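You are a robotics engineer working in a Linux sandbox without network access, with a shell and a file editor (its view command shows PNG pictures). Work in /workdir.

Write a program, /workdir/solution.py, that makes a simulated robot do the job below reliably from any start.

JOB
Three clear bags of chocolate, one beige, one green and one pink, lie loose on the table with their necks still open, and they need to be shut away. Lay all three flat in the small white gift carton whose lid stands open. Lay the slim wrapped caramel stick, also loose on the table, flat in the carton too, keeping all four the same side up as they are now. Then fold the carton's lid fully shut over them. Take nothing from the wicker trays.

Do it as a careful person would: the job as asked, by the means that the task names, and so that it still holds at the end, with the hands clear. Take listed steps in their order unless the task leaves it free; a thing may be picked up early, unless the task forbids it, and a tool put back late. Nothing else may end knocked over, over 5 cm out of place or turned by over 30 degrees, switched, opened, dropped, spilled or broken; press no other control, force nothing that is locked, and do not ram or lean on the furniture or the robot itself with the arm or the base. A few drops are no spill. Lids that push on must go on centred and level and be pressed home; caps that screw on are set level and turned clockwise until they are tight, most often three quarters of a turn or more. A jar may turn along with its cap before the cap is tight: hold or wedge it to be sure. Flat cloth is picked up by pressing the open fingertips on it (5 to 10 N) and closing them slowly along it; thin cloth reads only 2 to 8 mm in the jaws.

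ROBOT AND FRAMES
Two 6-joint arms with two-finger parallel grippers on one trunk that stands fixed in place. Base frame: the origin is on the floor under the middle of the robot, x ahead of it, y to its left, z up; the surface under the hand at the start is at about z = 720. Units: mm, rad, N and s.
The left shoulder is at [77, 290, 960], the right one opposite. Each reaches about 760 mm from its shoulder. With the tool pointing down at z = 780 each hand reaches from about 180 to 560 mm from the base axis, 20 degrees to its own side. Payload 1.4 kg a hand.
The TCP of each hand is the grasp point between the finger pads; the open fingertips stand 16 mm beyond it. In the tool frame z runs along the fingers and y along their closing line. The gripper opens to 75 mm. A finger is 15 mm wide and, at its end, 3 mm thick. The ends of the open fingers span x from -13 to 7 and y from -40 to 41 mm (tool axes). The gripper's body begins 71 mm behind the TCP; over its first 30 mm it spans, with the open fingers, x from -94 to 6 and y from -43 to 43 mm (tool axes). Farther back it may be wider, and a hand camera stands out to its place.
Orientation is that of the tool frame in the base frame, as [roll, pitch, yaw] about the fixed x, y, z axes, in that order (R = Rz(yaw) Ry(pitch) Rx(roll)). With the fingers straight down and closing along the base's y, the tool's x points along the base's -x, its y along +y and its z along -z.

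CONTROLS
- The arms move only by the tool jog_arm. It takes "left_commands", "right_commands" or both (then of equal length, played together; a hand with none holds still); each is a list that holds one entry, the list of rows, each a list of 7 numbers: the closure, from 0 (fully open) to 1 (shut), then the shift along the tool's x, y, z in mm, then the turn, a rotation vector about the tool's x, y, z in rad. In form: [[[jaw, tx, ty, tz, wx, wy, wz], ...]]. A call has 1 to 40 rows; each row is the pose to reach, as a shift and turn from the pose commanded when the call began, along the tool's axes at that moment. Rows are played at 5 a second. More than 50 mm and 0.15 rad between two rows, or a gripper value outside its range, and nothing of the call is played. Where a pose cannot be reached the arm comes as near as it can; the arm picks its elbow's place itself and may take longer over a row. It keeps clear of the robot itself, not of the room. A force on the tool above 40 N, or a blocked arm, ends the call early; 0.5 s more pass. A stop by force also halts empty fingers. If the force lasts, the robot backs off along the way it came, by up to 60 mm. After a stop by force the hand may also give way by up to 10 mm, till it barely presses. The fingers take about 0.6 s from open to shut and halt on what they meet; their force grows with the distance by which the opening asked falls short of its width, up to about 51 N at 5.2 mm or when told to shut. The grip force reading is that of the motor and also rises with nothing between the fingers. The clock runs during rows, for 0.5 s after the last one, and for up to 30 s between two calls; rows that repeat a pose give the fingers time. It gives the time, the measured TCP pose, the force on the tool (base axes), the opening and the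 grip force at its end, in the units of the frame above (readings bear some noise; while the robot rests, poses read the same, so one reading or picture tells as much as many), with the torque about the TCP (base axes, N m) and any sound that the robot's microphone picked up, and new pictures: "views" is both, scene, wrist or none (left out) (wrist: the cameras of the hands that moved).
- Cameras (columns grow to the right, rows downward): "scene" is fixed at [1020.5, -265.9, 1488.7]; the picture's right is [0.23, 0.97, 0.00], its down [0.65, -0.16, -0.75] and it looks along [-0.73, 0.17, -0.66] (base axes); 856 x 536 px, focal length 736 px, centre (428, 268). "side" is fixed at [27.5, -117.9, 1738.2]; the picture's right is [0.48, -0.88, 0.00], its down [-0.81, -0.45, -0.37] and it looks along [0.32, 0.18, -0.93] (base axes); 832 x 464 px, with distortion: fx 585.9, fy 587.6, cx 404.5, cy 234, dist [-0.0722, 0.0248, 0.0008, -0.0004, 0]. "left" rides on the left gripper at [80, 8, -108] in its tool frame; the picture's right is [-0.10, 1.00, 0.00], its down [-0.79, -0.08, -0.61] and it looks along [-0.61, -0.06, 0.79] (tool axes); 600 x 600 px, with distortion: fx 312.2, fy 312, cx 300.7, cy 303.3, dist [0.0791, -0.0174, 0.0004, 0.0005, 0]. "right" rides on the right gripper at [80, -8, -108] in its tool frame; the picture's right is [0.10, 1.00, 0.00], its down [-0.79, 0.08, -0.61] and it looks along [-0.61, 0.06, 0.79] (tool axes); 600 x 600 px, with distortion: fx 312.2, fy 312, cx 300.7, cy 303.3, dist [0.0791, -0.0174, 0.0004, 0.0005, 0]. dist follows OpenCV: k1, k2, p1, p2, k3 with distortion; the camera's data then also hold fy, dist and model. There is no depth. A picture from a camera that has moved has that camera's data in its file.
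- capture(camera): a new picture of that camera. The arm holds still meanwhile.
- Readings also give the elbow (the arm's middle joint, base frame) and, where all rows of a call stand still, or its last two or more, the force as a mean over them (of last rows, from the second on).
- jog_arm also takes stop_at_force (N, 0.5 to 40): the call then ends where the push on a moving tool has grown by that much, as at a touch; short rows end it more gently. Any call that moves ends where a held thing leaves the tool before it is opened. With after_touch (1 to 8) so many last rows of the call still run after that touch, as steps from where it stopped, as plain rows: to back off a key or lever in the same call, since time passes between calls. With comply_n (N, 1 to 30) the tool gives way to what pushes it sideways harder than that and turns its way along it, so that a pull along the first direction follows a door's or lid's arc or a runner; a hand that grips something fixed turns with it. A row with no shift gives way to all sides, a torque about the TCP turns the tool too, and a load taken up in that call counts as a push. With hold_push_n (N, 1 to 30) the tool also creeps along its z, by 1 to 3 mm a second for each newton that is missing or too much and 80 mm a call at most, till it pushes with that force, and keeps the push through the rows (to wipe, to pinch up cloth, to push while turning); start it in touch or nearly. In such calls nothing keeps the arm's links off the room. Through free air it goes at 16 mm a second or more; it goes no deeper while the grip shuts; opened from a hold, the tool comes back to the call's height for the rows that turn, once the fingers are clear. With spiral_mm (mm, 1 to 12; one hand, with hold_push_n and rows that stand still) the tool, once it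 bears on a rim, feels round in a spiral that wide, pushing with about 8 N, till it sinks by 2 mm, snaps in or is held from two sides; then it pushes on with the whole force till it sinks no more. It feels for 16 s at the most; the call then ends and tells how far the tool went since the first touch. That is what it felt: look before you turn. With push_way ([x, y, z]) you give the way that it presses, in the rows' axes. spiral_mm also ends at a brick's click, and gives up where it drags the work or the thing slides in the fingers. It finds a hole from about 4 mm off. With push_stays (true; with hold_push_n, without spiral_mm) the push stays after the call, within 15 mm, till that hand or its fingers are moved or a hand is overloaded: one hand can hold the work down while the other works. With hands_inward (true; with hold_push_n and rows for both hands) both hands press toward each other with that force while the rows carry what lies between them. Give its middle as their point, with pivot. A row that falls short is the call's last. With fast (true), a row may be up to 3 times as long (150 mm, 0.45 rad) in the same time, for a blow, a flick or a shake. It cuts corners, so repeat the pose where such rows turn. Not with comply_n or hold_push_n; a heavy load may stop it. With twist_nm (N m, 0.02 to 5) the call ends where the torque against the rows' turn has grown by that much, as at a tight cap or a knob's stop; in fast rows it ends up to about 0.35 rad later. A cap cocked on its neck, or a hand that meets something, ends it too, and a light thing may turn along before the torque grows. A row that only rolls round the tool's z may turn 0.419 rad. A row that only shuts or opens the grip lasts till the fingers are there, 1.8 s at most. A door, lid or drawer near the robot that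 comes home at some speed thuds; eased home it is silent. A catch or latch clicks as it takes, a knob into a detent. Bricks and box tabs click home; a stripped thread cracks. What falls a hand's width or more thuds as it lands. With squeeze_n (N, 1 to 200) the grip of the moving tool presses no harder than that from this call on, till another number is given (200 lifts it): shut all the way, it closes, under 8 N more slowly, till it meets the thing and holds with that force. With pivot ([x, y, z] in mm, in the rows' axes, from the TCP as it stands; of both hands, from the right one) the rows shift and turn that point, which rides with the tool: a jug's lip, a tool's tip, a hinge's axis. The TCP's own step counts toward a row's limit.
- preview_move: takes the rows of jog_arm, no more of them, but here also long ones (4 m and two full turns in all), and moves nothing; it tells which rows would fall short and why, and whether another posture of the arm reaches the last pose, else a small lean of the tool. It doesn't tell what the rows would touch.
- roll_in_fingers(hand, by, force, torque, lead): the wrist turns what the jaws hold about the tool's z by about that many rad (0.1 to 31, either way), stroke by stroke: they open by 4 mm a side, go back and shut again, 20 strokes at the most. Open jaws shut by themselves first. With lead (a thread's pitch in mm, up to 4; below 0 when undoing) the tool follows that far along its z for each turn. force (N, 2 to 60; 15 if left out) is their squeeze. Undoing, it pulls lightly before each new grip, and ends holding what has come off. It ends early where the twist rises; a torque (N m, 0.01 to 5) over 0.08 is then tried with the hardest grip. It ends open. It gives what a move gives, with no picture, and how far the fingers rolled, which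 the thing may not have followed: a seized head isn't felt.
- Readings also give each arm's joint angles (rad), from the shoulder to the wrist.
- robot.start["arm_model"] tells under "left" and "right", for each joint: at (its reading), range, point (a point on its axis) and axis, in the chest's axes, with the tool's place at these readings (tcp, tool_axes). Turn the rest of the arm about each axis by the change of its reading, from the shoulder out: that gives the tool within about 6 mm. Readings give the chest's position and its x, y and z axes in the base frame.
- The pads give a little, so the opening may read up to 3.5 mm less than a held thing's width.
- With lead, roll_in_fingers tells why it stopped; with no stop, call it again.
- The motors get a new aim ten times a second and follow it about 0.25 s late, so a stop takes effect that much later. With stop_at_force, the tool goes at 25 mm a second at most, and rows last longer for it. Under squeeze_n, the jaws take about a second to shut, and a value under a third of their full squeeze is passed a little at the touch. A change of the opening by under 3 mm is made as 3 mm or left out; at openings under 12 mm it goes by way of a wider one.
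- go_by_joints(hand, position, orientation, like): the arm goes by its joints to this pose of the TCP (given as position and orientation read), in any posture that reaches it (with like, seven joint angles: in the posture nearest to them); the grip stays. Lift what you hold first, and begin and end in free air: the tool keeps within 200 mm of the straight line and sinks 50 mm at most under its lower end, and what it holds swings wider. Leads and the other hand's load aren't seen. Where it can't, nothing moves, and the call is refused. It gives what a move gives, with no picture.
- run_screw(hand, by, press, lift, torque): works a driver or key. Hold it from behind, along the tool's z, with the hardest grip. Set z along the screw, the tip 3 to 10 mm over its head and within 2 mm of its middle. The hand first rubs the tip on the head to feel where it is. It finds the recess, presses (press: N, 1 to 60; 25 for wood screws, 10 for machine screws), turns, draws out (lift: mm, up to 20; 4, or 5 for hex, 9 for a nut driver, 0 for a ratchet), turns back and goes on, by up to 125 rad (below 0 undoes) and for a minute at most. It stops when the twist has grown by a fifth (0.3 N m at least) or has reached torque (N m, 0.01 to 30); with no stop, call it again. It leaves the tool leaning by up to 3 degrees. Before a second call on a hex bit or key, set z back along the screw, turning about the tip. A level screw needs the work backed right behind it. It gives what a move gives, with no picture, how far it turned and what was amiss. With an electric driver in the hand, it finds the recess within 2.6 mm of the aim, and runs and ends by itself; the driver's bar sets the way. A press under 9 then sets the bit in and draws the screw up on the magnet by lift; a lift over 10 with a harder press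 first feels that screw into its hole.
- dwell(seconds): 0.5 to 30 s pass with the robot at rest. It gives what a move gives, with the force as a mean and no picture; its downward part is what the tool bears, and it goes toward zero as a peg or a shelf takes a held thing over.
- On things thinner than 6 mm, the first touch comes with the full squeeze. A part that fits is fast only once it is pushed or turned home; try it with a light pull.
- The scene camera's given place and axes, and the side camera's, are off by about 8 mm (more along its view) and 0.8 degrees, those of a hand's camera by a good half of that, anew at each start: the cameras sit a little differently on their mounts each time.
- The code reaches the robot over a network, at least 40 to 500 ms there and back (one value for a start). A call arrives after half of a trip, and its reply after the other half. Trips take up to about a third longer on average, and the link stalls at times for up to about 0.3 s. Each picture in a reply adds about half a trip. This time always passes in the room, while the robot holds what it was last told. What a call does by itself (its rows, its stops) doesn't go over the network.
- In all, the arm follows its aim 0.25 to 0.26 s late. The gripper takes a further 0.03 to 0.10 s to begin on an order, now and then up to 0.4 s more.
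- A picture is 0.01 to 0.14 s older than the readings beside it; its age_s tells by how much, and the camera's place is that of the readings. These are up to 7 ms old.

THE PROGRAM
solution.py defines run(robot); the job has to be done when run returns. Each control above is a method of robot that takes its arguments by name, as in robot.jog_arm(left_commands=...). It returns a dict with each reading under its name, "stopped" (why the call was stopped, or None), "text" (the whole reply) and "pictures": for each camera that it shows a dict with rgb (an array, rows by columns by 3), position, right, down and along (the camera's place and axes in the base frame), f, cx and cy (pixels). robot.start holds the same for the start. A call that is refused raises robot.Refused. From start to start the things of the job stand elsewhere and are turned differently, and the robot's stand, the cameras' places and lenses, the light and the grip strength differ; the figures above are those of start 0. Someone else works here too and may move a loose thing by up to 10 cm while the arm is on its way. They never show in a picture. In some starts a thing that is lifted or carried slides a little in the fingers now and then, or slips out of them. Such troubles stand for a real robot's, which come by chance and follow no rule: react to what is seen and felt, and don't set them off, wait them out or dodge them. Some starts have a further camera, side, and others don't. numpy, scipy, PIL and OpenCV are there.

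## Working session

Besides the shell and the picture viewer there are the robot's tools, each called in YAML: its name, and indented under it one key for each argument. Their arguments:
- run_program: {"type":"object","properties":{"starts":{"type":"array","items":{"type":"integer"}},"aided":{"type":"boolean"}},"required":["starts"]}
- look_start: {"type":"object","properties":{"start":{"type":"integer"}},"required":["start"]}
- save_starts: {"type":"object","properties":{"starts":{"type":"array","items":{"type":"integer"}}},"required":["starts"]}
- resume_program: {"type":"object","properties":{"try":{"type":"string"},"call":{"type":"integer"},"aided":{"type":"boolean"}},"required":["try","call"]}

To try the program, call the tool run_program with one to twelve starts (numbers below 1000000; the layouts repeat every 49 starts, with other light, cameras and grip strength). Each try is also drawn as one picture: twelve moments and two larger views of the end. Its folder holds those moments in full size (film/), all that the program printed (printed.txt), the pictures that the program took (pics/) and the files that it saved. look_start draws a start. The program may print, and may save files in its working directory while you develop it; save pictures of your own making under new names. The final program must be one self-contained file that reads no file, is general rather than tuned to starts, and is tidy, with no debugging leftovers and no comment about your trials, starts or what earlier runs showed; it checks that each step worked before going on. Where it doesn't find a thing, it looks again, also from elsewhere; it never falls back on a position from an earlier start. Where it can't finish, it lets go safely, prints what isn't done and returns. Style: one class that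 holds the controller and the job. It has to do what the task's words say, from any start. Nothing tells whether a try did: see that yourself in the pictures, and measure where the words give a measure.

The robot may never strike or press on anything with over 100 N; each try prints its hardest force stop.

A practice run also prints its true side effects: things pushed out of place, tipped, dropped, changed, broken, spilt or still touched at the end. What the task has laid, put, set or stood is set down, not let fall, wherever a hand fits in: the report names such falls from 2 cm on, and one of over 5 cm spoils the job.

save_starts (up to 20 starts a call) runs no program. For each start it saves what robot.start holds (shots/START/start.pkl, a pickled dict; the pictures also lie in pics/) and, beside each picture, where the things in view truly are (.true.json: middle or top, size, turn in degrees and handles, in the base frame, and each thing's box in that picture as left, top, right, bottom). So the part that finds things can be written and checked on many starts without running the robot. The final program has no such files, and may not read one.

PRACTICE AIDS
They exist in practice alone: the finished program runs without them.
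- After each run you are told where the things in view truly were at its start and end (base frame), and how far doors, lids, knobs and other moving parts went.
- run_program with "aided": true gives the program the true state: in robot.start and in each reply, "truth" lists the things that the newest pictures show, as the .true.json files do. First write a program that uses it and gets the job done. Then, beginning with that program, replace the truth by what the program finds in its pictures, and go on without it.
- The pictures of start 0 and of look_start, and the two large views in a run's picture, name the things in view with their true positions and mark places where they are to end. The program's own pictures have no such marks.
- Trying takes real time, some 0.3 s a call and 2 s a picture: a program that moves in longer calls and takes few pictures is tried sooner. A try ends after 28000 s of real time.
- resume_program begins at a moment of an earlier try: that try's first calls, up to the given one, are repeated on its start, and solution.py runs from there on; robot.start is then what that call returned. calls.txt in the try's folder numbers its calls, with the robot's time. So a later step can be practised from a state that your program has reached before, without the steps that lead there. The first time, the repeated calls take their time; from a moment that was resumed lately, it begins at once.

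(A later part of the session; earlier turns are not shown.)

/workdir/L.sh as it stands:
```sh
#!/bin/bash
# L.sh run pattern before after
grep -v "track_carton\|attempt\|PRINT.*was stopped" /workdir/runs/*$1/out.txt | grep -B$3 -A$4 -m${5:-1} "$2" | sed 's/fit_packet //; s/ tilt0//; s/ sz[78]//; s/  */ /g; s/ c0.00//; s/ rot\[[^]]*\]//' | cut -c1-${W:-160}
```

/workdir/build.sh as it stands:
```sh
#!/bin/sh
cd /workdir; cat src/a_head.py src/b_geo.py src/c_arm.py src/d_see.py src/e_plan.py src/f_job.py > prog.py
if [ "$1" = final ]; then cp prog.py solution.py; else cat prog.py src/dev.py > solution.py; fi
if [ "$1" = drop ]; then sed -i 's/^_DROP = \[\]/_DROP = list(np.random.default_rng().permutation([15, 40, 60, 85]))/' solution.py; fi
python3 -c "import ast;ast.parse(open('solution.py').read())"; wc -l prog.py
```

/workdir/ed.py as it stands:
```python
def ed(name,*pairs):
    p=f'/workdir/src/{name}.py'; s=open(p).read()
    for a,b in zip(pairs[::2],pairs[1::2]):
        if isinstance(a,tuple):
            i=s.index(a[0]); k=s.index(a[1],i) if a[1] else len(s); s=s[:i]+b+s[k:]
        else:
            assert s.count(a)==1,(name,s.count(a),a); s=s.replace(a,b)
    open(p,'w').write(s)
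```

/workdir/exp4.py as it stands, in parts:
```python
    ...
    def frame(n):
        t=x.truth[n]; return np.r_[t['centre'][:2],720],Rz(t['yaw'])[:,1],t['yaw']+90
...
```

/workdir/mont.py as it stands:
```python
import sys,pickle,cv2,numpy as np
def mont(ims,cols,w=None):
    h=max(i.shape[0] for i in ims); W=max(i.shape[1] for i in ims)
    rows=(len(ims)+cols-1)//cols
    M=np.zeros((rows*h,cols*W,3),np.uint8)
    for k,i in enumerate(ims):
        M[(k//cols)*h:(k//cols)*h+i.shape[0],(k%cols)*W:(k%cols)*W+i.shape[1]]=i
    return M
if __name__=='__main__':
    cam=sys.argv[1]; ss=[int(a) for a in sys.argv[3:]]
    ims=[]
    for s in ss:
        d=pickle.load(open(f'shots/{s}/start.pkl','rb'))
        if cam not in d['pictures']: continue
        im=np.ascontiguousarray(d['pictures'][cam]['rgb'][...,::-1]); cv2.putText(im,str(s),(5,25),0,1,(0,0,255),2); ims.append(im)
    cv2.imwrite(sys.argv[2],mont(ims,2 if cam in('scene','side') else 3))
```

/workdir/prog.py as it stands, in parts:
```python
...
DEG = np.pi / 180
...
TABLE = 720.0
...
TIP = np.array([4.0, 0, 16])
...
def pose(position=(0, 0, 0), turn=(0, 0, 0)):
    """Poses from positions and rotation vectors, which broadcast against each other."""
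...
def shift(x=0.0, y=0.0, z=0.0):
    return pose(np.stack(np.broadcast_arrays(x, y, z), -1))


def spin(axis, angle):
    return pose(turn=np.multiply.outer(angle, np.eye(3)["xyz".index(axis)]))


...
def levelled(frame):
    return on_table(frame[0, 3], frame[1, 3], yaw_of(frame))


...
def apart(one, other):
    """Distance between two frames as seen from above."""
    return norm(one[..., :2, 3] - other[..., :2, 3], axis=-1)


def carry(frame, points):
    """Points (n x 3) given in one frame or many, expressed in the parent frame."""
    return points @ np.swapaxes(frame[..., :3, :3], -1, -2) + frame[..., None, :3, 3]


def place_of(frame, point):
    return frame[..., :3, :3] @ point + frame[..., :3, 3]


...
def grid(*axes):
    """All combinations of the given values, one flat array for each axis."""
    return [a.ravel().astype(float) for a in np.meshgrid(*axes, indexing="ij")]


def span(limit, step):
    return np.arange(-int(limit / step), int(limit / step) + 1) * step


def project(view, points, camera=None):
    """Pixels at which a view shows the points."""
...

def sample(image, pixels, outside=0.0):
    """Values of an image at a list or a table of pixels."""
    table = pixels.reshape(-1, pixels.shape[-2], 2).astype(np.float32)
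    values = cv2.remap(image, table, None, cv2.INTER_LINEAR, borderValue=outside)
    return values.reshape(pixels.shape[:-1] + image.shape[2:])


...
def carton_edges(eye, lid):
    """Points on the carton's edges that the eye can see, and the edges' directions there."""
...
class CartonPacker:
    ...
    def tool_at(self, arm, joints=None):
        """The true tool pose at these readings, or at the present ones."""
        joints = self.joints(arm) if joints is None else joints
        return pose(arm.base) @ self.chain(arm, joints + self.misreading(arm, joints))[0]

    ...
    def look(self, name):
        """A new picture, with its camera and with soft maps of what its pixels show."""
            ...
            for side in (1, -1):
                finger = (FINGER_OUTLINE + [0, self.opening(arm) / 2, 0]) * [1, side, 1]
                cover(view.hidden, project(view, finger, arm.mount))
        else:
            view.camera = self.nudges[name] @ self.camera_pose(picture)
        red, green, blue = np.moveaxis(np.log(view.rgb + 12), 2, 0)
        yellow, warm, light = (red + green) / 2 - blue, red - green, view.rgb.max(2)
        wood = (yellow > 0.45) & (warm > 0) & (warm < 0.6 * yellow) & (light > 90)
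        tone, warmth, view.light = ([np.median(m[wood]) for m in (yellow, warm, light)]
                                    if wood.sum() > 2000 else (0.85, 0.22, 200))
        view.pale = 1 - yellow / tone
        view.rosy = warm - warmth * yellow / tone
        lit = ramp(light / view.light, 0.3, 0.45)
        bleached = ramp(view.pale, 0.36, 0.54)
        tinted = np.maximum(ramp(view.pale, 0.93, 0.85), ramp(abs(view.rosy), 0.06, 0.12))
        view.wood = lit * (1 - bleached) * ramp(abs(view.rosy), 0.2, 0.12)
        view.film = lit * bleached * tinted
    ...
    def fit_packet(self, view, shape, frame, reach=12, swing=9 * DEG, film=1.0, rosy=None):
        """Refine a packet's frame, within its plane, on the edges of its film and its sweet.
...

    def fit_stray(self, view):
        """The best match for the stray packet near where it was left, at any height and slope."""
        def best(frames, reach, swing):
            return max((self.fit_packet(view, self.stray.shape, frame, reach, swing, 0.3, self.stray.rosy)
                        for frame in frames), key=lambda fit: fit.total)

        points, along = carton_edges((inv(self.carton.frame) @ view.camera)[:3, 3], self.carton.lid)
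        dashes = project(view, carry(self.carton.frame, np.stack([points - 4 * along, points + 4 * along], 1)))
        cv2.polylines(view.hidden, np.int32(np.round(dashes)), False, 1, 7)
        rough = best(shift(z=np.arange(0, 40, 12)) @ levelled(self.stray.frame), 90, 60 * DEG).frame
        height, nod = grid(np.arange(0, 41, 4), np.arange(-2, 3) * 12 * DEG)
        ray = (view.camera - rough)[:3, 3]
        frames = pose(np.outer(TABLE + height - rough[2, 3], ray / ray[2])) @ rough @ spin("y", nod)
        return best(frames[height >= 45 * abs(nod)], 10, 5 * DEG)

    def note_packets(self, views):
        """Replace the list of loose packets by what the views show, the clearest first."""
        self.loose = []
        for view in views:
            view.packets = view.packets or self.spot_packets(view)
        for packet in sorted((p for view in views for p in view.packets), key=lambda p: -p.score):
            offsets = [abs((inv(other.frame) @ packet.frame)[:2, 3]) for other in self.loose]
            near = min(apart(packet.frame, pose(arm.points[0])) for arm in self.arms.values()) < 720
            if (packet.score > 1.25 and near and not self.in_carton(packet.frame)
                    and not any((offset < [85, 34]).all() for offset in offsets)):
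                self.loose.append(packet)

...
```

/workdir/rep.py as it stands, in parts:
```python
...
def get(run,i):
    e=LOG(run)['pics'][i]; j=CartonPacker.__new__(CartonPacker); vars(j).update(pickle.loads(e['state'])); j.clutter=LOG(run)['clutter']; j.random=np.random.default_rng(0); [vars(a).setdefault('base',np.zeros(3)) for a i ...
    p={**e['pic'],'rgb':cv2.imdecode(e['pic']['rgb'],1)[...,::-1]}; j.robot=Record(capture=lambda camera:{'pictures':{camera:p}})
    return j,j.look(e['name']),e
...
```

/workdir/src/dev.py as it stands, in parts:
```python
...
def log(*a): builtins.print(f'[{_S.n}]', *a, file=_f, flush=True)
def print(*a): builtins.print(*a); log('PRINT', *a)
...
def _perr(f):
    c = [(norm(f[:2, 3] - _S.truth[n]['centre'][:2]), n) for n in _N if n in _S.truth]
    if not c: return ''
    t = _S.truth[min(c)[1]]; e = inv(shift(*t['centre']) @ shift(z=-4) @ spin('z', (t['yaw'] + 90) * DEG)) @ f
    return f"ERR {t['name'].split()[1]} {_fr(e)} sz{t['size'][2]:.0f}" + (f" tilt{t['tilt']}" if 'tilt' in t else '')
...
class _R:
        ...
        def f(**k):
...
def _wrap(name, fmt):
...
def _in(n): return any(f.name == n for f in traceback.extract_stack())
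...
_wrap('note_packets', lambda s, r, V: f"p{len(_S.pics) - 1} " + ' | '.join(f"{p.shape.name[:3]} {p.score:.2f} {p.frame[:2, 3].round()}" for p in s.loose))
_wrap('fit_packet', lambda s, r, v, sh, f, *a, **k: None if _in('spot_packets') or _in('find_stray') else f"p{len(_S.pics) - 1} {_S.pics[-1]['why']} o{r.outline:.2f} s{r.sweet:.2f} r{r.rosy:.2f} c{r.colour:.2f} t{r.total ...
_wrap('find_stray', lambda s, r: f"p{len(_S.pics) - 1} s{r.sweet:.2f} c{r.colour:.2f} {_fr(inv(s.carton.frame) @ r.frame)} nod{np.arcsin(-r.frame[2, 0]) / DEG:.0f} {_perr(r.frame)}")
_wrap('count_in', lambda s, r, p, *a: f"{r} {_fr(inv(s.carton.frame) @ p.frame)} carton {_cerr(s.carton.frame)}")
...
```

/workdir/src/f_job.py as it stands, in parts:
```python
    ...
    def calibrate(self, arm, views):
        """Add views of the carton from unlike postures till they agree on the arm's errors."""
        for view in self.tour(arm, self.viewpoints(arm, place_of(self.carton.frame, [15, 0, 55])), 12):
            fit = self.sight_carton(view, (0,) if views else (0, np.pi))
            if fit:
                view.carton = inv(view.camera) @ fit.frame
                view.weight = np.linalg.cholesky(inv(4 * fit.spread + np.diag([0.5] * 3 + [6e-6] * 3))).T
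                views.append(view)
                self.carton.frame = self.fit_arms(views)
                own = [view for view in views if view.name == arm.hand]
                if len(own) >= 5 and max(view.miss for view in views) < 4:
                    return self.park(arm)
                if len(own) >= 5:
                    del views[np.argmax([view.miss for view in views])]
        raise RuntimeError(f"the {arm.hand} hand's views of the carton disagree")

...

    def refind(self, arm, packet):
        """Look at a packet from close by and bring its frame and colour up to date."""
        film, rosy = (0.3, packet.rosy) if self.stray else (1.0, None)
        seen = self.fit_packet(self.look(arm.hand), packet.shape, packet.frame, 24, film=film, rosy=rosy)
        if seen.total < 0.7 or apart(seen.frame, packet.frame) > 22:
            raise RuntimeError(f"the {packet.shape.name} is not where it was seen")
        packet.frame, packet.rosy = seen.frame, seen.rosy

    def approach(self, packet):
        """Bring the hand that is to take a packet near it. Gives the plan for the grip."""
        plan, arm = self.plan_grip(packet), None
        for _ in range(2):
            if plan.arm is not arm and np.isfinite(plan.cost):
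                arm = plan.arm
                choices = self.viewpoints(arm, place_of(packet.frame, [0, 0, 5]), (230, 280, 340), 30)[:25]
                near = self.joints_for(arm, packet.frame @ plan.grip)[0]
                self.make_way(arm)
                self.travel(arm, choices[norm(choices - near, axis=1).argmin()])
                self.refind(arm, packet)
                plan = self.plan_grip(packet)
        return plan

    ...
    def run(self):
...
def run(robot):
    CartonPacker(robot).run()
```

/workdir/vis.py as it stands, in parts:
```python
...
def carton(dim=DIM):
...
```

```bash
cd /workdir && export OMP_NUM_THREADS=1 OPENBLAS_NUM_THREADS=1 && cat > t26.py <<'E'
from rep import *
import re
def one(run):
    out=[]
    lines=open(f'runs/{run}/out.txt').read().split('\n')
    for k,l in enumerate(lines):
        m=re.search(r'fit_packet p(\d+) refind',l)
        if not m or 'plan_grip' in lines[k+1]: continue
        nx=' '.join(lines[k+1:k+4]); h=re.search(r'lower h([-\d.]+)',nx)
        j,v,e=get(run,int(m[1]))
        if j.stray: continue
        tip=place_of(j.tool_at(j.arms[v.name]),TIP); p=min(j.loose,key=lambda p:norm(p.frame[:2,3]-tip[:2]))
        ray=(v.camera-p.frame)[:3,3]; Z=np.arange(-12,17,4); t=time.time()
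        F=[j.fit_packet(v,p.shape,shift(z=z)@p.frame,24) for z in Z]; T=np.array([f.total for f in F]); b=T.argmax()
        d=(inv(F[3].frame)@F[b].frame)[:2,3]
        out.append((T[3],f"{run[2:3]}_{run[9:]:2} p{m[1]} camz{ray[2]:.0f} t0 {T[3]:.2f} best {T[b]:.2f} z{Z[b]:3d} h {h[1] if h else '-':5} d{d.round()}"))
    return out
if __name__=='__main__':
    from multiprocessing import Pool
    R=sorted(sum(Pool(2).map(one,[os.path.basename(os.path.dirname(p)) for p in glob.glob('runs/01[56]*/log.pkl')]),[]))
    for t,l in R[:22]+R[22::4]: print(l)
E
python3 t26.py; python3 rep.py 016_start23 37 43 49
```

```text
5_22 p37 camz51 t0 0.40 best 0.44 z  8 h -     d[ -5. -22.]
6_26 p28 camz116 t0 0.69 best 0.93 z 12 h -     d[ 2. -1.]
6_23 p37 camz64 t0 0.70 best 1.02 z 12 h -     d[-24.   2.]
6_23 p43 camz65 t0 0.73 best 1.08 z  8 h 6.5   d[-15.  -9.]
5_22 p43 camz80 t0 0.73 best 1.21 z 12 h 4.4   d[-14.   0.]
5_9  p37 camz66 t0 0.74 best 1.13 z  8 h -     d[26.  8.]
6_23 p28 camz66 t0 0.75 best 1.05 z 12 h 6.8   d[-22.   2.]
6_26 p34 camz83 t0 0.77 best 1.28 z 12 h 5.3   d[-12.  -1.]
6_14 p32 camz141 t0 0.86 best 1.19 z  8 h 5.0   d[-3. -1.]
5_10 p37 camz169 t0 0.86 best 1.21 z 12 h 7.3   d[-2.  0.]
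5_9  p49 camz133 t0 0.87 best 1.12 z  8 h 3.2   d[-1. -1.]
5_9  p43 camz98 t0 0.88 best 1.29 z  8 h -     d[17.  7.]
6_26 p67 camz64 t0 0.90 best 1.10 z  4 h 4.3   d[5. 4.]
6_5  p37 camz161 t0 0.91 best 1.23 z  8 h 2.4   d[1. 2.]
5_18 p58 camz175 t0 0.92 best 1.31 z  8 h 3.9   d[-1. -1.]
6_23 p49 camz180 t0 0.93 best 1.27 z  8 h 10.2  d[-1. -0.]
6_13 p28 camz130 t0 0.94 best 1.24 z  8 h 2.8   d[7. 0.]
6_23 p56 camz122 t0 0.96 best 1.30 z  8 h 4.0   d[10. -2.]
5_10 p28 camz164 t0 1.01 best 1.39 z  8 h 3.0   d[ 0. -1.]
5_2  p43 camz152 t0 1.01 best 1.15 z  4 h -0.9  d[-1. -0.]
5_10 p19 camz133 t0 1.02 best 1.29 z  8 h 1.6   d[ 3. -1.]
5_2  p37 camz115 t0 1.03 best 1.15 z  4 h 2.1   d[-2. -1.]
6_23 p19 camz150 t0 1.05 best 1.42 z 12 h 4.2   d[-4. -2.]
5_18 p25 camz153 t0 1.14 best 1.39 z  8 h 0.5   d[-4.  0.]
6_14 p23 camz142 t0 1.16 best 1.34 z  4 h 1.7   d[-2.  1.]
5_9  p19 camz141 t0 1.21 best 1.46 z  4 h 0.4   d[1. 0.]
6_26 p49 camz88 t0 1.23 best 1.34 z  4 h 1.0   d[-4.  0.]
6_13 p19 camz149 t0 1.25 best 1.49 z  4 h 0.1   d[-2.  0.]
5_22 p28 camz131 t0 1.29 best 1.44 z  4 h 0.1   d[-2.  0.]
5_18 p67 camz163 t0 1.33 best 1.47 z  8 h 0.2   d[-1. -0.]
5_6  p46 camz123 t0 1.37 best 1.41 z  4 h 2.8   d[-3.  1.]
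```

View /workdir/v/a.png

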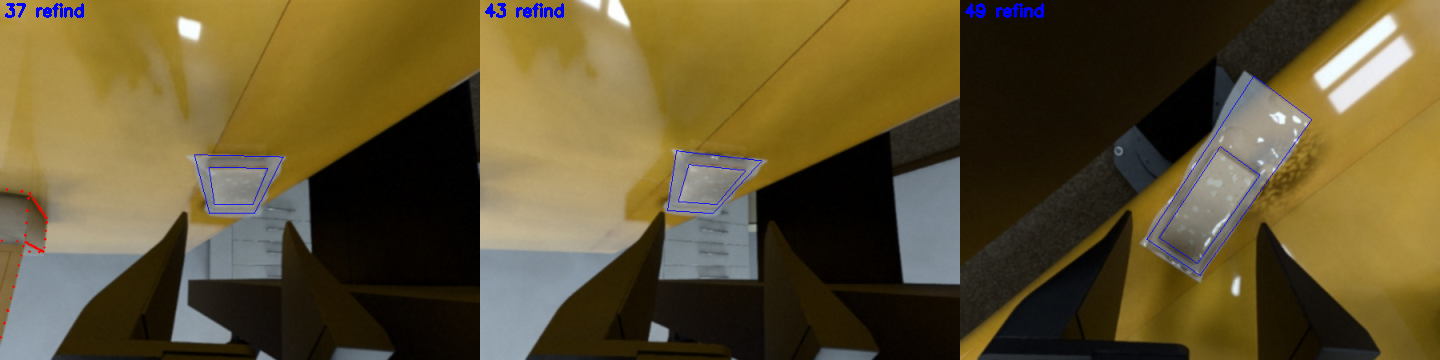

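```bash
cd /workdir && export OMP_NUM_THREADS=1 OPENBLAS_NUM_THREADS=1 && cat > t27.py <<'E'
from rep import *
import re
def one(run):
    out=[]
    lines=open(f'runs/{run}/out.txt').read().split('\n')
    for k,l in enumerate(lines):
        m=re.search(r'fit_packet p(\d+) refind',l)
        if not m or 'plan_grip' in lines[k+1]: continue
        nx=' '.join(lines[k+1:k+4]); h=re.search(r'lower h([-\d.]+)',nx)
        j,v,e=get(run,int(m[1]))
        if j.stray or not h or 'TEXT' in nx: continue
        tip=place_of(j.tool_at(j.arms[v.name]),TIP); p=min(j.loose,key=lambda p:norm(p.frame[:2,3]-tip[:2]))
        f=j.fit_packet(v,p.shape,p.frame,24).frame; ray=(v.camera-f)[:3,3]; Z=np.arange(-6,19,2)
        F=[j.fit_packet(v,p.shape,pose(ray*z/ray[2])@f,10,4*DEG) for z in Z]
        out.append((p.shape.thick,ray[2],float(h[1]),*[Z[np.argmax([getattr(f,k) for f in F])] for k in('total','outline','sweet')],max(f.total for f in F)))
    return out
if __name__=='__main__':
    from multiprocessing import Pool
    R=np.array(sum(Pool(2).map(one,[os.path.basename(os.path.dirname(p)) for p in glob.glob('runs/01[256]*/log.pkl')]),[]))
    for th in(8.5,7):
        r=R[R[:,0]==th]; print(th,len(r),'min total',np.sort(r[:,6])[:5],'h',r[:,2].mean(),r[:,2].std())
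        for c in(3,4,5):
            A=np.c_[np.ones(len(r)),r[:,1]/100]; d=r[:,c]-r[:,2]; x=np.linalg.lstsq(A,d,rcond=None)[0]; print('  z-h',d.mean().round(1),d.std().round(1),'fit',x,(d-A@x).std().round(1))
E
python3 t27.py
```

```text
8.5 60 min total [1.01 1.02 1.06 1.12 1.12] h 2.7349999999999994 3.4684686822861757
  z-h 4.4 3.1 fit [2.38 1.46] 3.1
  z-h 5.5 3.4 fit [0.14 3.96] 3.2
  z-h 1.0 4.8 fit [ 9.9  -6.53] 4.4
7 20 min total [1.11 1.12 1.13 1.19 1.2 ] h 2.7100000000000004 5.154987875834433
  z-h 1.0 5.2 fit [-10.72  10.52] 4.0
  z-h 1.8 5.4 fit [-9.56 10.19] 4.3
  z-h 5.0 9.8 fit [ 5.41 -0.38] 9.8
```

```bash
cd /workdir && for a in "016_start23 p29" "016_start26 p35" "016_start26 p68" "016_start13 p29" "016_start23 p57" "016_start23 p20" "016_start26 p50"; do set -- $a; grep "$2 pick" runs/$1/out.txt | cut -c1-100; done
```

```text
[89] fit_packet p29 pick o0.07 s0.44 r0.11 c0.65 t0.86 moved[-12.4  -4.    0. ]/-4.5 ERR strawberry 
[101] fit_packet p35 pick o0.48 s0.55 r0.03 c1.00 t1.56 moved[-11.  -0.  -0.]/-0.0 ERR almond [-0.5 
[212] fit_packet p68 pick o0.32 s0.63 r0.08 c1.00 t1.49 moved[ 9.  -1.2  0. ]/-1.5 ERR caramel [14.6
[86] fit_packet p29 pick o0.62 s0.66 r0.00 c1.00 t1.77 moved[6. 0. 0.]/-0.0 ERR almond [3.3 3.6 3. ]
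[187] fit_packet p57 pick o0.42 s0.72 r0.03 c1.00 t1.63 moved[8. 0. 0.]/0.0 ERR almond [-0.7 -2.5  5
[51] fit_packet p20 pick o0.53 s0.81 r-0.15 c0.84 t1.69 moved[-3.   0.2  0. ]/-3.0 ERR matcha [-0.5 
[147] fit_packet p50 pick o0.55 s0.53 r-0.15 c0.72 t1.47 moved[-7. -0.  0.]/-0.0 ERR matcha [-4.9 -4
```

```bash
cd /workdir && python3 - <<'E'
from ed import ed
ed('f_job', ('    def refind(self', '    def approach'), '''    def refind(self, arm, packet):
        """Look at a packet from close by and bring its frame and colour up to date.

        Its size in the picture tells its distance, which makes up for an error in the hand's height.
        """
        view = self.look(arm.hand)
        looks = (0.3, packet.rosy) if self.stray else (1.0, None)
        rough = self.fit_packet(view, packet.shape, shift(z=5) @ packet.frame, 26, 9 * DEG, *looks).frame
        frames = along_ray(view, rough, rough[2, 3] + span(12, 3))
        seen = self.best_packet(view, packet.shape, frames, 10, 4 * DEG, *looks)
        if seen.total < 0.7 or apart(rough, packet.frame) > 24:
            raise RuntimeError(f"the {packet.shape.name} is not where it was seen")
        packet.frame, packet.rosy = shift(z=(packet.frame - seen.frame)[2, 3]) @ seen.frame, seen.rosy

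''', '''                view.carton = inv(view.camera) @ fit.frame
''', '''                view.carton, view.ridges = inv(view.camera) @ fit.frame, None
''')
ed('d_see', ('    def fit_stray(self', '    def note_packets'), '''    def best_packet(self, view, shape, frames, *search):
        """The best of the fits that begin at these frames."""
        return max((self.fit_packet(view, shape, frame, *search) for frame in frames), key=lambda fit: fit.total)

    def fit_stray(self, view):
        """The best match for the stray packet near where it was left, at any height and slope."""
        points, along = carton_edges((inv(self.carton.frame) @ view.camera)[:3, 3], self.carton.lid)
        dashes = project(view, carry(self.carton.frame, np.stack([points - 4 * along, points + 4 * along], 1)))
        cv2.polylines(view.hidden, np.int32(np.round(dashes)), False, 1, 7)
        shape, rosy = self.stray.shape, self.stray.rosy
        frames = shift(z=np.arange(0, 40, 12)) @ levelled(self.stray.frame)
        rough = self.best_packet(view, shape, frames, 90, 60 * DEG, 0.3, rosy).frame
        height, nod = grid(np.arange(0, 41, 4), np.arange(-2, 3) * 12 * DEG)
        frames = along_ray(view, rough, TABLE + height) @ spin("y", nod)
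        return self.best_packet(view, shape, frames[height >= 45 * abs(nod)], 10, 5 * DEG, 0.3, rosy)

''', '''        tone, warmth, view.light = ([np.median(m[wood]) for m in (yellow, warm, light)]''', '''        tone, warmth, view.light = ([float(np.median(m[wood])) for m in (yellow, warm, light)]''')
ed('b_geo', '''def sample(image''', '''def along_ray(view, frame, heights):
    """A frame moved, along the camera's line of sight to it, to each of these heights."""
    ray = (view.camera - frame)[:3, 3]
    return pose(np.outer(heights - frame[2, 3], ray / ray[2])) @ frame


def sample(image''')
ed('dev', "None if _in('spot_packets') or _in('find_stray') else", "None if _in('spot_packets') or _in('find_stray') or _in('refind') else",
"_wrap('find_stray',", """_wrap('best_packet', lambda s, r, v, sh, F, *a: f"p{len(_S.pics) - 1} refind o{r.outline:.2f} s{r.sweet:.2f} r{r.rosy:.2f} t{r.total:.2f} {_perr(r.frame)}" if _in('refind') else None)
_wrap('find_stray',""")
E
./build.sh drop
```

```text
1412 prog.py
```

run_program:
  starts: [6,9,11,12,15,17]
  aided: true

```text
start 6: the program ran to its end; ended at 845 s after 337 calls; force stops 0; side effects: none; picture: runs/017_start6/film.png
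truly, at the start (base frame, mm): filled almond bag middle [551.0, -67.0, 724.0], turned 109.0 degrees; gift carton top [465.0, 82.0, 722.0], turned 153.0 degrees; filled matcha bag middle [578.0, -297.0, 724.0], turned -80.0 degrees; filled strawberry bag middle [303.0, 232.0, 724.0], turned -39.0 degrees; spare caramel slim stick middle [440.0, 321.0, 723.0], turned -40.0 degrees; gift carton lid middle [390.0, 119.0, 810.0], turned to 120.1 degrees (shut 0.0, open 150.0); gift carton middle [465.0, 82.0, 739.0], turned 153.0 degrees; sponge middle [424.0, 445.0, 736.0]; spray bottle trigger middle [513.0, 538.0, 945.0], turned to -0.0 degrees (shut 0.0, open 20.0)
truly, at the end (base frame, mm): filled almond bag middle [451.0, 93.0, 745.0], turned 154.0 degrees; gift carton top [438.0, 96.0, 722.0], turned 153.0 degrees; filled matcha bag middle [447.0, 105.0, 737.0], turned -27.0 degrees; filled strawberry bag middle [442.0, 106.0, 728.0], turned -27.0 degrees; spare caramel slim stick middle [445.0, 100.0, 753.0], turned -25.0 degrees; gift carton lid middle [441.0, 94.0, 759.0], turned to -0.0 degrees (shut 0.0, open 150.0); spray bottle trigger middle [513.0, 538.0, 945.0], turned to -0.0 degrees (shut 0.0, open 20.0); sponge middle [424.0, 445.0, 736.0]; gift carton middle [438.0, 96.0, 739.0], turned 153.0 degrees; spray bottle middle [549.0, 544.0, 855.0], turned 8.0 degrees
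truly, parts that move: gift carton lid turns from 0 (shut) to 150 (open) degrees: 120.1 at the start, -0 to 121.6 on the way, -0 at the end; spray bottle trigger turns from 0 (shut) to 20 (open) degrees: -0 at the start, -0 to -0 on the way, -0 at the end
Setback: forced drop.
Setback: forced drop.
Setback: forced drop.
Setback: forced drop.
The job is done.

start 9: the program ran to its end; ended at 931 s after 299 calls; force stops 0; side effects: open bag was dropped, not set down; picture: runs/017_start9/film.png
truly, at the start (base frame, mm): filled almond bag middle [239.0, -106.0, 724.0], turned -50.0 degrees; gift carton top [449.0, 12.0, 722.0], turned -180.0 degrees; filled matcha bag middle [381.0, -294.0, 724.0], turned 85.0 degrees; filled strawberry bag middle [387.0, 196.0, 724.0], turned 45.0 degrees; spare caramel slim stick middle [616.0, 170.0, 723.0], turned -77.0 degrees; gift carton lid middle [365.0, 11.0, 810.0], turned to 120.1 degrees (shut 0.0, open 150.0); gift carton middle [449.0, 12.0, 739.0], turned -180.0 degrees; berry cake middle [275.0, -441.0, 760.0], turned -94.0 degrees; berry cake middle [304.0, -443.0, 759.0], turned -95.0 degrees; lemon cake middle [341.0, -443.0, 762.0], turned -94.0 degrees; lemon cake middle [370.0, -443.0, 762.0], turned -95.0 degrees; blueberry name card middle [557.0, -275.0, 734.0], turned -97.0 degrees; lemon cake middle [400.0, -445.0, 764.0], turned -95.0 degrees; caramel name card middle [550.0, -343.0, 734.0], turned -97.0 degrees; blueberry chocolate bar middle [607.0, -283.0, 755.0], turned -101.0 degrees; cake menu card middle [237.0, -483.0, 757.0], turned -95.0 degrees
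truly, at the end (base frame, mm): filled almond bag middle [477.0, 7.0, 738.0], turned 0.0 degrees; gift carton top [446.0, 9.0, 722.0], turned -180.0 degrees; filled matcha bag middle [446.0, -1.0, 737.0], turned -180.0 degrees; filled strawberry bag middle [448.0, 15.0, 728.0], turned 0.0 degrees; spare caramel slim stick middle [616.0, 170.0, 723.0], turned -77.0 degrees; gift carton lid middle [362.0, 8.0, 809.0], turned to 120.6 degrees (shut 0.0, open 150.0); lemon cake middle [341.0, -443.0, 762.0], turned -94.0 degrees; lemon cake middle [370.0, -443.0, 762.0], turned -95.0 degrees; berry cake middle [304.0, -443.0, 759.0], turned -95.0 degrees; berry cake middle [275.0, -441.0, 760.0], turned -94.0 degrees; lemon cake middle [400.0, -445.0, 764.0], turned -95.0 degrees; white cake middle [339.0, -497.0, 762.0], turned -95.0 degrees; white cake middle [371.0, -497.0, 764.0], turned -95.0 degrees; pistachio cake middle [307.0, -500.0, 761.0], turned -95.0 degrees; white cake middle [402.0, -499.0, 768.0], turned -95.0 degrees; pistachio cake middle [277.0, -498.0, 761.0], turned -95.0 degrees
truly, parts that move: gift carton lid turns from 0 (shut) to 150 (open) degrees: 120.1 at the start, 120.1 to 120.6 on the way, 120.6 at the end; spray bottle trigger turns from 0 (shut) to 20 (open) degrees: -0 at the start, -0 to -0 on the way, -0 at the end
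Setback: forced drop.
Setback: forced drop.
Setback: forced drop.
Setback: the bag is not where it was left.
Setback: no loose bag is to be seen.
Setback: no loose bag is to be seen.
Setback: no loose bag is to be seen.
Not done: laying the third bag in, laying the caramel stick in, shutting the lid.

start 11: the program ran to its end; ended at 755 s after 257 calls; force stops 0; side effects: open bag was dropped, not set down; picture: runs/017_start11/film.png
truly, at the start (base frame, mm): filled almond bag middle [428.0, 67.0, 724.0], turned 105.0 degrees; gift carton top [333.0, 204.0, 722.0], turned 132.0 degrees; filled matcha bag middle [355.0, -149.0, 724.0], turned -104.0 degrees; filled strawberry bag middle [375.0, 515.0, 724.0], turned -30.0 degrees; spare caramel slim stick middle [617.0, 376.0, 723.0], turned -34.0 degrees; gift carton lid middle [276.0, 267.0, 809.0], turned to 120.7 degrees (shut 0.0, open 150.0); berry cake middle [408.0, -359.0, 760.0], turned -84.0 degrees; cake menu card middle [379.0, -407.0, 757.0], turned -84.0 degrees; berry cake middle [437.0, -356.0, 759.0], turned -84.0 degrees; pistachio cake middle [421.0, -414.0, 761.0], turned -84.0 degrees; lemon cake middle [473.0, -348.0, 762.0], turned -84.0 degrees; gift carton middle [333.0, 204.0, 739.0], turned 132.0 degrees; pistachio cake middle [450.0, -411.0, 761.0], turned -84.0 degrees; lemon cake middle [502.0, -343.0, 762.0], turned -84.0 degrees; white cake middle [481.0, -402.0, 762.0], turned -84.0 degrees; white cake middle [512.0, -397.0, 764.0], turned -84.0 degrees
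truly, at the end (base frame, mm): filled almond bag middle [324.0, 196.0, 728.0], turned 133.0 degrees; gift carton top [312.0, 222.0, 722.0], turned 133.0 degrees; filled matcha bag middle [322.0, 216.0, 737.0], turned -47.0 degrees; filled strawberry bag middle [419.0, 319.0, 724.0], turned -45.0 degrees; spare caramel slim stick middle [617.0, 376.0, 723.0], turned -34.0 degrees; gift carton lid middle [253.0, 284.0, 809.0], turned to 122.1 degrees (shut 0.0, open 150.0); berry cake middle [408.0, -359.0, 760.0], turned -84.0 degrees; cake menu card middle [379.0, -407.0, 757.0], turned -84.0 degrees; berry cake middle [437.0, -356.0, 759.0], turned -84.0 degrees; gift carton middle [312.0, 222.0, 739.0], turned 133.0 degrees; pistachio cake middle [421.0, -414.0, 761.0], turned -84.0 degrees; lemon cake middle [473.0, -348.0, 762.0], turned -84.0 degrees; pistachio cake middle [450.0, -411.0, 761.0], turned -84.0 degrees; lemon cake middle [502.0, -343.0, 762.0], turned -84.0 degrees; white cake middle [481.0, -402.0, 762.0], turned -84.0 degrees; white cake middle [512.0, -397.0, 764.0], turned -84.0 degrees
truly, parts that move: gift carton lid turns from 0 (shut) to 150 (open) degrees: 120.7 at the start, 120.7 to 122.1 on the way, 122.1 at the end
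Setback: forced drop.
Setback: the bag lies askew in the left hand.
Setback: forced drop.
Setback: the left hand has nowhere to look from.
Setback: the left hand has nowhere to look from.
Setback: the left hand has nowhere to look from.
Setback: the left hand has nowhere to look from.
Setback: the left hand has nowhere to look from.
Not done: laying the third bag in, laying the caramel stick in, shutting the lid.

start 12: the program ran to its end; ended at 1099 s after 454 calls; force stops 0; side effects: open bag tipped; gift carton was pushed out of place; spare stick was dropped, not set down; spare caramel slim stick was let fall 6 cm into its place; picture: runs/017_start12/film.png
truly, at the start (base frame, mm): filled almond bag middle [324.0, -216.0, 724.0], turned -108.0 degrees; gift carton top [366.0, 16.0, 722.0], turned 144.0 degrees; filled matcha bag middle [557.0, -275.0, 724.0], turned 155.0 degrees; filled strawberry bag middle [414.0, 210.0, 724.0], turned 154.0 degrees; spare caramel slim stick middle [562.0, 214.0, 723.0], turned 114.0 degrees; gift carton lid middle [298.0, 66.0, 810.0], turned to 120.1 degrees (shut 0.0, open 150.0); gift carton middle [366.0, 16.0, 739.0], turned 144.0 degrees
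truly, at the end (base frame, mm): filled almond bag middle [536.0, -107.0, 737.0], turned -42.0 degrees; gift carton top [520.0, -108.0, 722.0], turned 139.0 degrees; filled matcha bag middle [531.0, -101.0, 745.0], turned -42.0 degrees; filled strawberry bag middle [535.0, -113.0, 728.0], turned 136.0 degrees; spare caramel slim stick middle [521.0, -110.0, 753.0], turned -41.0 degrees; gift carton lid middle [522.0, -110.0, 759.0], turned to -0.0 degrees (shut 0.0, open 150.0); berry cake middle [459.0, -482.0, 760.0], turned -83.0 degrees; berry cake middle [488.0, -479.0, 759.0], turned -84.0 degrees; cake menu card middle [430.0, -531.0, 757.0], turned -84.0 degrees; lemon cake middle [524.0, -471.0, 762.0], turned -83.0 degrees; lemon cake middle [552.0, -466.0, 762.0], turned -83.0 degrees; pistachio cake middle [472.0, -537.0, 761.0], turned -83.0 degrees; pistachio cake middle [502.0, -534.0, 761.0], turned -84.0 degrees; lemon cake middle [582.0, -462.0, 764.0], turned -83.0 degrees; gift carton middle [520.0, -108.0, 739.0], turned 139.0 degrees; white cake middle [532.0, -524.0, 762.0], turned -83.0 degrees
truly, parts that move: gift carton lid turns from 0 (shut) to 150 (open) degrees: 120.1 at the start, -0 to 122.8 on the way, -0 at the end; spray bottle trigger turns from 0 (shut) to 20 (open) degrees: -0 at the start, -0 to -0 on the way, -0 at the end
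Setback: forced drop.
Setback: forced drop.
Setback: the bag does not lie in the carton.
Setback: forced drop.
Setback: the left arm was stopped: stopped in row 17 (left hand): the held thing left the tool; the commanded pose is now the measured one.
Setback: forced drop.
The job is done.

start 15: the program ran to its end; ended at 759 s after 290 calls; force stops 0; side effects: none; picture: runs/017_start15/film.png
truly, at the start (base frame, mm): filled almond bag middle [255.0, -67.0, 724.0], turned 82.0 degrees; gift carton top [412.0, 1.0, 722.0], turned -6.0 degrees; filled matcha bag middle [294.0, -265.0, 724.0], turned -109.0 degrees; filled strawberry bag middle [308.0, 227.0, 724.0], turned 18.0 degrees; spare caramel slim stick middle [446.0, 253.0, 723.0], turned -142.0 degrees; gift carton lid middle [495.0, -8.0, 810.0], turned to 120.1 degrees (shut 0.0, open 150.0); gift carton middle [412.0, 1.0, 739.0], turned -6.0 degrees; blueberry name card middle [547.0, -258.0, 734.0], turned -98.0 degrees; lemon cake middle [330.0, -423.0, 762.0], turned -95.0 degrees; berry cake middle [264.0, -421.0, 760.0], turned -95.0 degrees; berry cake middle [293.0, -423.0, 759.0], turned -96.0 degrees; lemon cake middle [359.0, -424.0, 762.0], turned -96.0 degrees; lemon cake middle [388.0, -426.0, 764.0], turned -95.0 degrees; caramel name card middle [539.0, -326.0, 734.0], turned -97.0 degrees; blueberry chocolate bar middle [597.0, -266.0, 755.0], turned -101.0 degrees; blueberry chocolate bar middle [617.0, -273.0, 756.0], turned -102.0 degrees
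truly, at the end (base frame, mm): filled almond bag middle [388.0, -2.0, 735.0], turned 172.0 degrees; gift carton top [417.0, 7.0, 722.0], turned -6.0 degrees; filled matcha bag middle [431.0, 2.0, 737.0], turned -9.0 degrees; filled strawberry bag middle [418.0, 13.0, 728.0], turned -6.0 degrees; spare caramel slim stick middle [406.0, 5.0, 749.0], turned 173.0 degrees; gift carton lid middle [413.0, 7.0, 759.0], turned to -0.0 degrees (shut 0.0, open 150.0); lemon cake middle [330.0, -423.0, 762.0], turned -95.0 degrees; lemon cake middle [359.0, -424.0, 762.0], turned -96.0 degrees; berry cake middle [293.0, -423.0, 759.0], turned -96.0 degrees; lemon cake middle [388.0, -426.0, 764.0], turned -95.0 degrees; berry cake middle [264.0, -421.0, 760.0], turned -95.0 degrees; white cake middle [327.0, -477.0, 762.0], turned -95.0 degrees; white cake middle [359.0, -478.0, 764.0], turned -95.0 degrees; white cake middle [390.0, -481.0, 768.0], turned -95.0 degrees; pistachio cake middle [295.0, -480.0, 761.0], turned -96.0 degrees; pistachio cake middle [265.0, -477.0, 761.0], turned -95.0 degrees
truly, parts that move: gift carton lid turns from 0 (shut) to 150 (open) degrees: 120.1 at the start, -0 to 120.8 on the way, -0 at the end; spray bottle trigger turns from 0 (shut) to 20 (open) degrees: -0 at the start, -0 to -0 on the way, -0 at the end
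Setback: forced drop.
Setback: forced drop.
Setback: forced drop.
Setback: forced drop.
The job is done.

start 17: the program ran to its end; ended at 1026 s after 338 calls; force stops 0; side effects: spare stick doesn't lie flat; spare caramel slim stick was let fall 3 cm into its place; picture: runs/017_start17/film.png
truly, at the start (base frame, mm): filled almond bag middle [284.0, -179.0, 724.0], turned -84.0 degrees; gift carton top [357.0, 36.0, 722.0], turned 156.0 degrees; filled matcha bag middle [510.0, -154.0, 724.0], turned 178.0 degrees; filled strawberry bag middle [437.0, 201.0, 724.0], turned 80.0 degrees; spare caramel slim stick middle [630.0, 71.0, 723.0], turned -142.0 degrees; gift carton lid middle [281.0, 70.0, 810.0], turned to 120.1 degrees (shut 0.0, open 150.0); gift carton middle [357.0, 36.0, 739.0], turned 156.0 degrees; berry cake middle [364.0, -413.0, 760.0], turned -87.0 degrees; berry cake middle [394.0, -412.0, 759.0], turned -88.0 degrees; lemon cake middle [430.0, -406.0, 762.0], turned -87.0 degrees; lemon cake middle [459.0, -403.0, 762.0], turned -88.0 degrees; lemon cake middle [489.0, -402.0, 764.0], turned -87.0 degrees; cake menu card middle [332.0, -460.0, 757.0], turned -88.0 degrees; blueberry name card middle [623.0, -213.0, 734.0], turned -90.0 degrees; pistachio cake middle [374.0, -469.0, 761.0], turned -88.0 degrees; pistachio cake middle [403.0, -468.0, 761.0], turned -88.0 degrees
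truly, at the end (base frame, mm): filled almond bag middle [353.0, 40.0, 736.0], turned -21.0 degrees; gift carton top [362.0, 37.0, 722.0], turned 159.0 degrees; filled matcha bag middle [374.0, 21.0, 728.0], turned 159.0 degrees; filled strawberry bag middle [384.0, 20.0, 737.0], turned -21.0 degrees; spare caramel slim stick middle [329.0, 58.0, 730.0], turned 159.0 degrees; gift carton lid middle [365.0, 36.0, 759.0], turned to -0.0 degrees (shut 0.0, open 150.0); berry cake middle [364.0, -413.0, 760.0], turned -87.0 degrees; berry cake middle [394.0, -412.0, 759.0], turned -88.0 degrees; lemon cake middle [430.0, -406.0, 762.0], turned -87.0 degrees; lemon cake middle [459.0, -403.0, 762.0], turned -88.0 degrees; cake menu card middle [332.0, -460.0, 757.0], turned -88.0 degrees; pistachio cake middle [374.0, -469.0, 761.0], turned -88.0 degrees; pistachio cake middle [403.0, -468.0, 761.0], turned -88.0 degrees; lemon cake middle [489.0, -402.0, 764.0], turned -87.0 degrees; white cake middle [434.0, -461.0, 762.0], turned -88.0 degrees; white cake middle [466.0, -457.0, 764.0], turned -87.0 degrees
truly, parts that move: gift carton lid turns from 0 (shut) to 150 (open) degrees: 120.1 at the start, -0 to 121.1 on the way, -0 at the end; spray bottle trigger turns from 0 (shut) to 20 (open) degrees: -0 at the start, -0 to -0 on the way, -0 at the end
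Setback: forced drop.
Setback: the bag is not where it was seen.
Setback: forced drop.
Setback: forced drop.
Setback: the bag is not where it was left.
Setback: the bag is not where it was seen.
Setback: forced drop.
Setback: the left arm was stopped: stopped in row 8 (left hand): the held thing left the tool; the commanded pose is now the measured one.
The job is done.
```

```bash
cd /workdir && rm -rf runs/*/pics; grep -E "FORCED|Setback|find_stray|count_in|plan_shove|plan_nudge|set_jaw w[1-9]" runs/017_start12/out.txt | sed 's/  */ /g; s/carton ERR.*//' | cut -c1-125; echo; grep -E "FORCED|Setback|find_stray|count_in|plan_shove|plan_nudge|set_jaw w[1-9]| pick " runs/017_start11/out.txt | sed 's/  */ /g; s/carton ERR.*//' | cut -c1-125 | head -24
```

```text
[48] set_jaw w41.5
[51] FORCED DROP [-21.8 -0.5 61.1]/90.7
[53] PRINT Setback: forced drop.
[64] find_stray p26 s0.82 c0.96 [-23.5 -1. 4. ]/90.9 nod-0 ERR strawberry [0.2 2.4 0. ]/0.3 sz8 tilt0
[64] count_in True [-23.5 -1. 4. ]/90.9 
[82] set_jaw w41.2
[85] FORCED DROP [-78.2 24.3 62.8]/92.6
[87] PRINT Setback: forced drop.
[98] find_stray p39 s0.86 c0.88 [-85.1 22.2 0. ]/92.8 nod-0 ERR matcha [-1.2 5.8 0. ]/0.5 sz8 tilt0
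[98] count_in False [-85.1 22.2 0. ]/92.8 
[98] plan_nudge 4.6 right [ 63.2 -40.3]
[121] plan_nudge none
[132] set_jaw w41.9
[149] count_in True [-12.1 -9.5 12.5]/-90.0 
[154] plan_nudge 3.3 right [ 58.3 -47.2]
[175] plan_nudge 3.6 right [ 54.4 -51.6]
[196] plan_nudge 4.3 right [ 50.2 -55.7]
[217] plan_nudge none
[217] plan_shove 0.8 right
[226] PRINT Setback: the bag does not lie in the carton.
[252] set_jaw w42.8
[255] FORCED DROP [-55.5 21.3 66.7]/91.2
[257] PRINT Setback: forced drop.
[268] find_stray p97 s0.82 c0.82 [-92.6 16.3 7.1]/94.0 nod3 ERR matcha [ 0.9 -4.5 7.1]/-179.0 sz8 tilt180
[268] count_in False [-92.6 16.3 7.1]/94.0 
[271] plan_shove 0.8 right
[297] find_stray p109 s0.78 c0.75 [-127.6 7.3 0. ]/100.4 nod-0 ERR matcha [ 0.8 -6.1 0. ]/-176.1 sz8 tilt180
[297] count_in False [-127.6 7.3 0. ]/100.4 
[310] set_jaw w41.9
[327] count_in True [-5.5 -9.1 21. ]/88.5 
[334] plan_nudge 5.3 left [-68.5 -30.5]
[347] set_jaw w28.2
[351] PRINT Setback: the left arm was stopped: stopped in row 17 (left hand): the held thing left the tool; the commanded pos
[383] set_jaw w28.2
[387] FORCED DROP [ -2.7 37.6 106.8]/-90.4
[389] PRINT Setback: forced drop.
[400] find_stray p134 s0.69 c0.98 [-4.2 33.8 29.5]/-89.5 nod-0 ERR caramel [-0.6 -4.6 -2.5]/1.0 sz7 tilt6
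[400] count_in False [-4.2 33.8 29.5]/-89.5 
[412] set_jaw w28.5
[432] count_in True [-2.4 3.4 29.5]/-90.1 

[46] set_jaw w41.6
[48] fit_packet p20 pick o0.65 s0.74 r0.02 c1.00 t1.88 moved[-1. -0. 0.]/0.0 ERR almond [6.2 1.4 0. ]/1.0 sz8 tilt1
[49] FORCED DROP [-35.8 17. 68.4]/84.4
[51] PRINT Setback: forced drop.
[62] find_stray p26 s0.75 c1.00 [-24.8 10.4 4. ]/91.6 nod-0 ERR almond [ 1.9 -2.6 0. ]/0.7 sz8 tilt0
[62] count_in True [-24.8 10.4 4. ]/91.6 
[80] set_jaw w43.1
[82] fit_packet p33 pick o0.11 s0.24 r0.01 c1.00 t0.92 moved[11. -2. 0.]/0.0 ERR strawberry [76.8 1.3 1.7]/0.5 sz8 tilt0
[82] PRINT Setback: the bag lies askew in the left hand.
[116] set_jaw w41.8
[118] fit_packet p40 pick o0.36 s0.55 r-0.15 c0.80 t1.36 moved[-4. -0. 0.]/0.0 ERR matcha [-14.1 -5.1 6.3]/1.7 sz8 tilt0
[119] FORCED DROP [-75.3 40. 65. ]/-100.1
[121] PRINT Setback: forced drop.
[134] find_stray p47 s0.51 c0.79 [-88. 31.3 5.8]/-92.0 nod-0 ERR matcha [-0.2 0.9 5.8]/0.7 sz8 tilt0
[134] count_in False [-88. 31.3 5.8]/-92.0 
[134] plan_shove 0.6 left
[161] find_stray p58 s0.78 c0.93 [-116.1 31.6 0. ]/-92.2 nod-0 ERR matcha [0.1 1. 0. ]/0.8 sz8 tilt0
[161] count_in False [-116.1 31.6 0. ]/-92.2 
[174] set_jaw w41.8
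[176] fit_packet p61 pick o0.54 s0.78 r-0.15 c0.79 t1.67 moved[1. 0. 0.]/0.0 ERR matcha [-3.8 1. 1.3]/0.9 sz8 tilt0
[191] count_in True [-14.1 -3.9 12.5]/-90.1 
[205] PRINT Setback: the left hand has nowhere to look from.
[218] PRINT Setback: the left hand has nowhere to look from.
[231] PRINT Setback: the left hand has nowhere to look from.
```

```bash
cd /workdir && export OMP_NUM_THREADS=1 OPENBLAS_NUM_THREADS=1; W=150 ./L.sh 017_start11 "askew" 9 4; W=190 ./L.sh 017_start11 "nowhere" 6 0; python3 rep.py 017_start11 31 32 33 64 65 66
```

```text
[62] count_in True [-24.8 10.4 4. ]/91.6 carton ERR [2.2 1.3 0. ]/1.1
[67] note_packets p30 bag 2.31 [ 352. -153.] | car 2.18 [608. 384.] | bag 1.92 [364. 520.]
[67] plan_grip 1.5 left p7 s0 l0 a-12 w70 
[69] best_packet p31 refind o0.74 s0.73 r0.14 t1.39 ERR strawberry [0.3 4.9 5. ]/3.0
[69] plan_grip 1.5 left p7 s0 l0 a-12 w70 
[72] best_packet p32 refind o0.30 s0.45 r0.01 t0.70 ERR strawberry [47.3 3.2 8. ]/-0.5
[79] lower h0.6 d[1.3 0.8] F[0.8, -0.1, 1.5]
[80] set_jaw w43.1
[82] p33 pick o0.11 s0.24 r0.01 c1.00 t0.92 moved[11. -2. 0.]/0.0 ERR strawberry [76.8 1.3 1.7]/0.5
[82] PRINT Setback: the bag lies askew in the left hand.
[91] lower h-1.2 d[-0.6 -0.3] F[-1.3, 0.9, 2.3]
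[101] note_packets p37 bag 2.30 [ 352. -153.] | car 2.19 [608. 381.] | bag 1.37 [416. 320.]
[101] plan_grip 2.6 left p-7 s20 l0 a-28 w75 
[103] best_packet p38 refind o0.75 s0.77 r-0.19 t1.43 ERR matcha [-4.7 -2.9 8. ]/-1.0
[191] p63 lay o0.00 s0.90 r-0.15 c0.94 t1.40 moved[ 1. -2. 0.]/0.0 ERR matcha [-0.8 0.2 -0.5]/1.7
[191] count_in True [-14.1 -3.9 12.5]/-90.1 carton ERR [2.9 1.9 0. ]/1.7
[196] note_packets p67 car 2.20 [607. 384.] | bag 1.35 [418. 320.]
[198] note_packets p68 car 2.20 [607. 384.] | bag 1.35 [418. 320.]
[201] note_packets p69 car 2.20 [607. 384.] | bag 1.35 [418. 320.]
[204] note_packets p70 car 2.20 [607. 384.] | bag 1.35 [418. 320.]
[205] PRINT Setback: the left hand has nowhere to look from.
```

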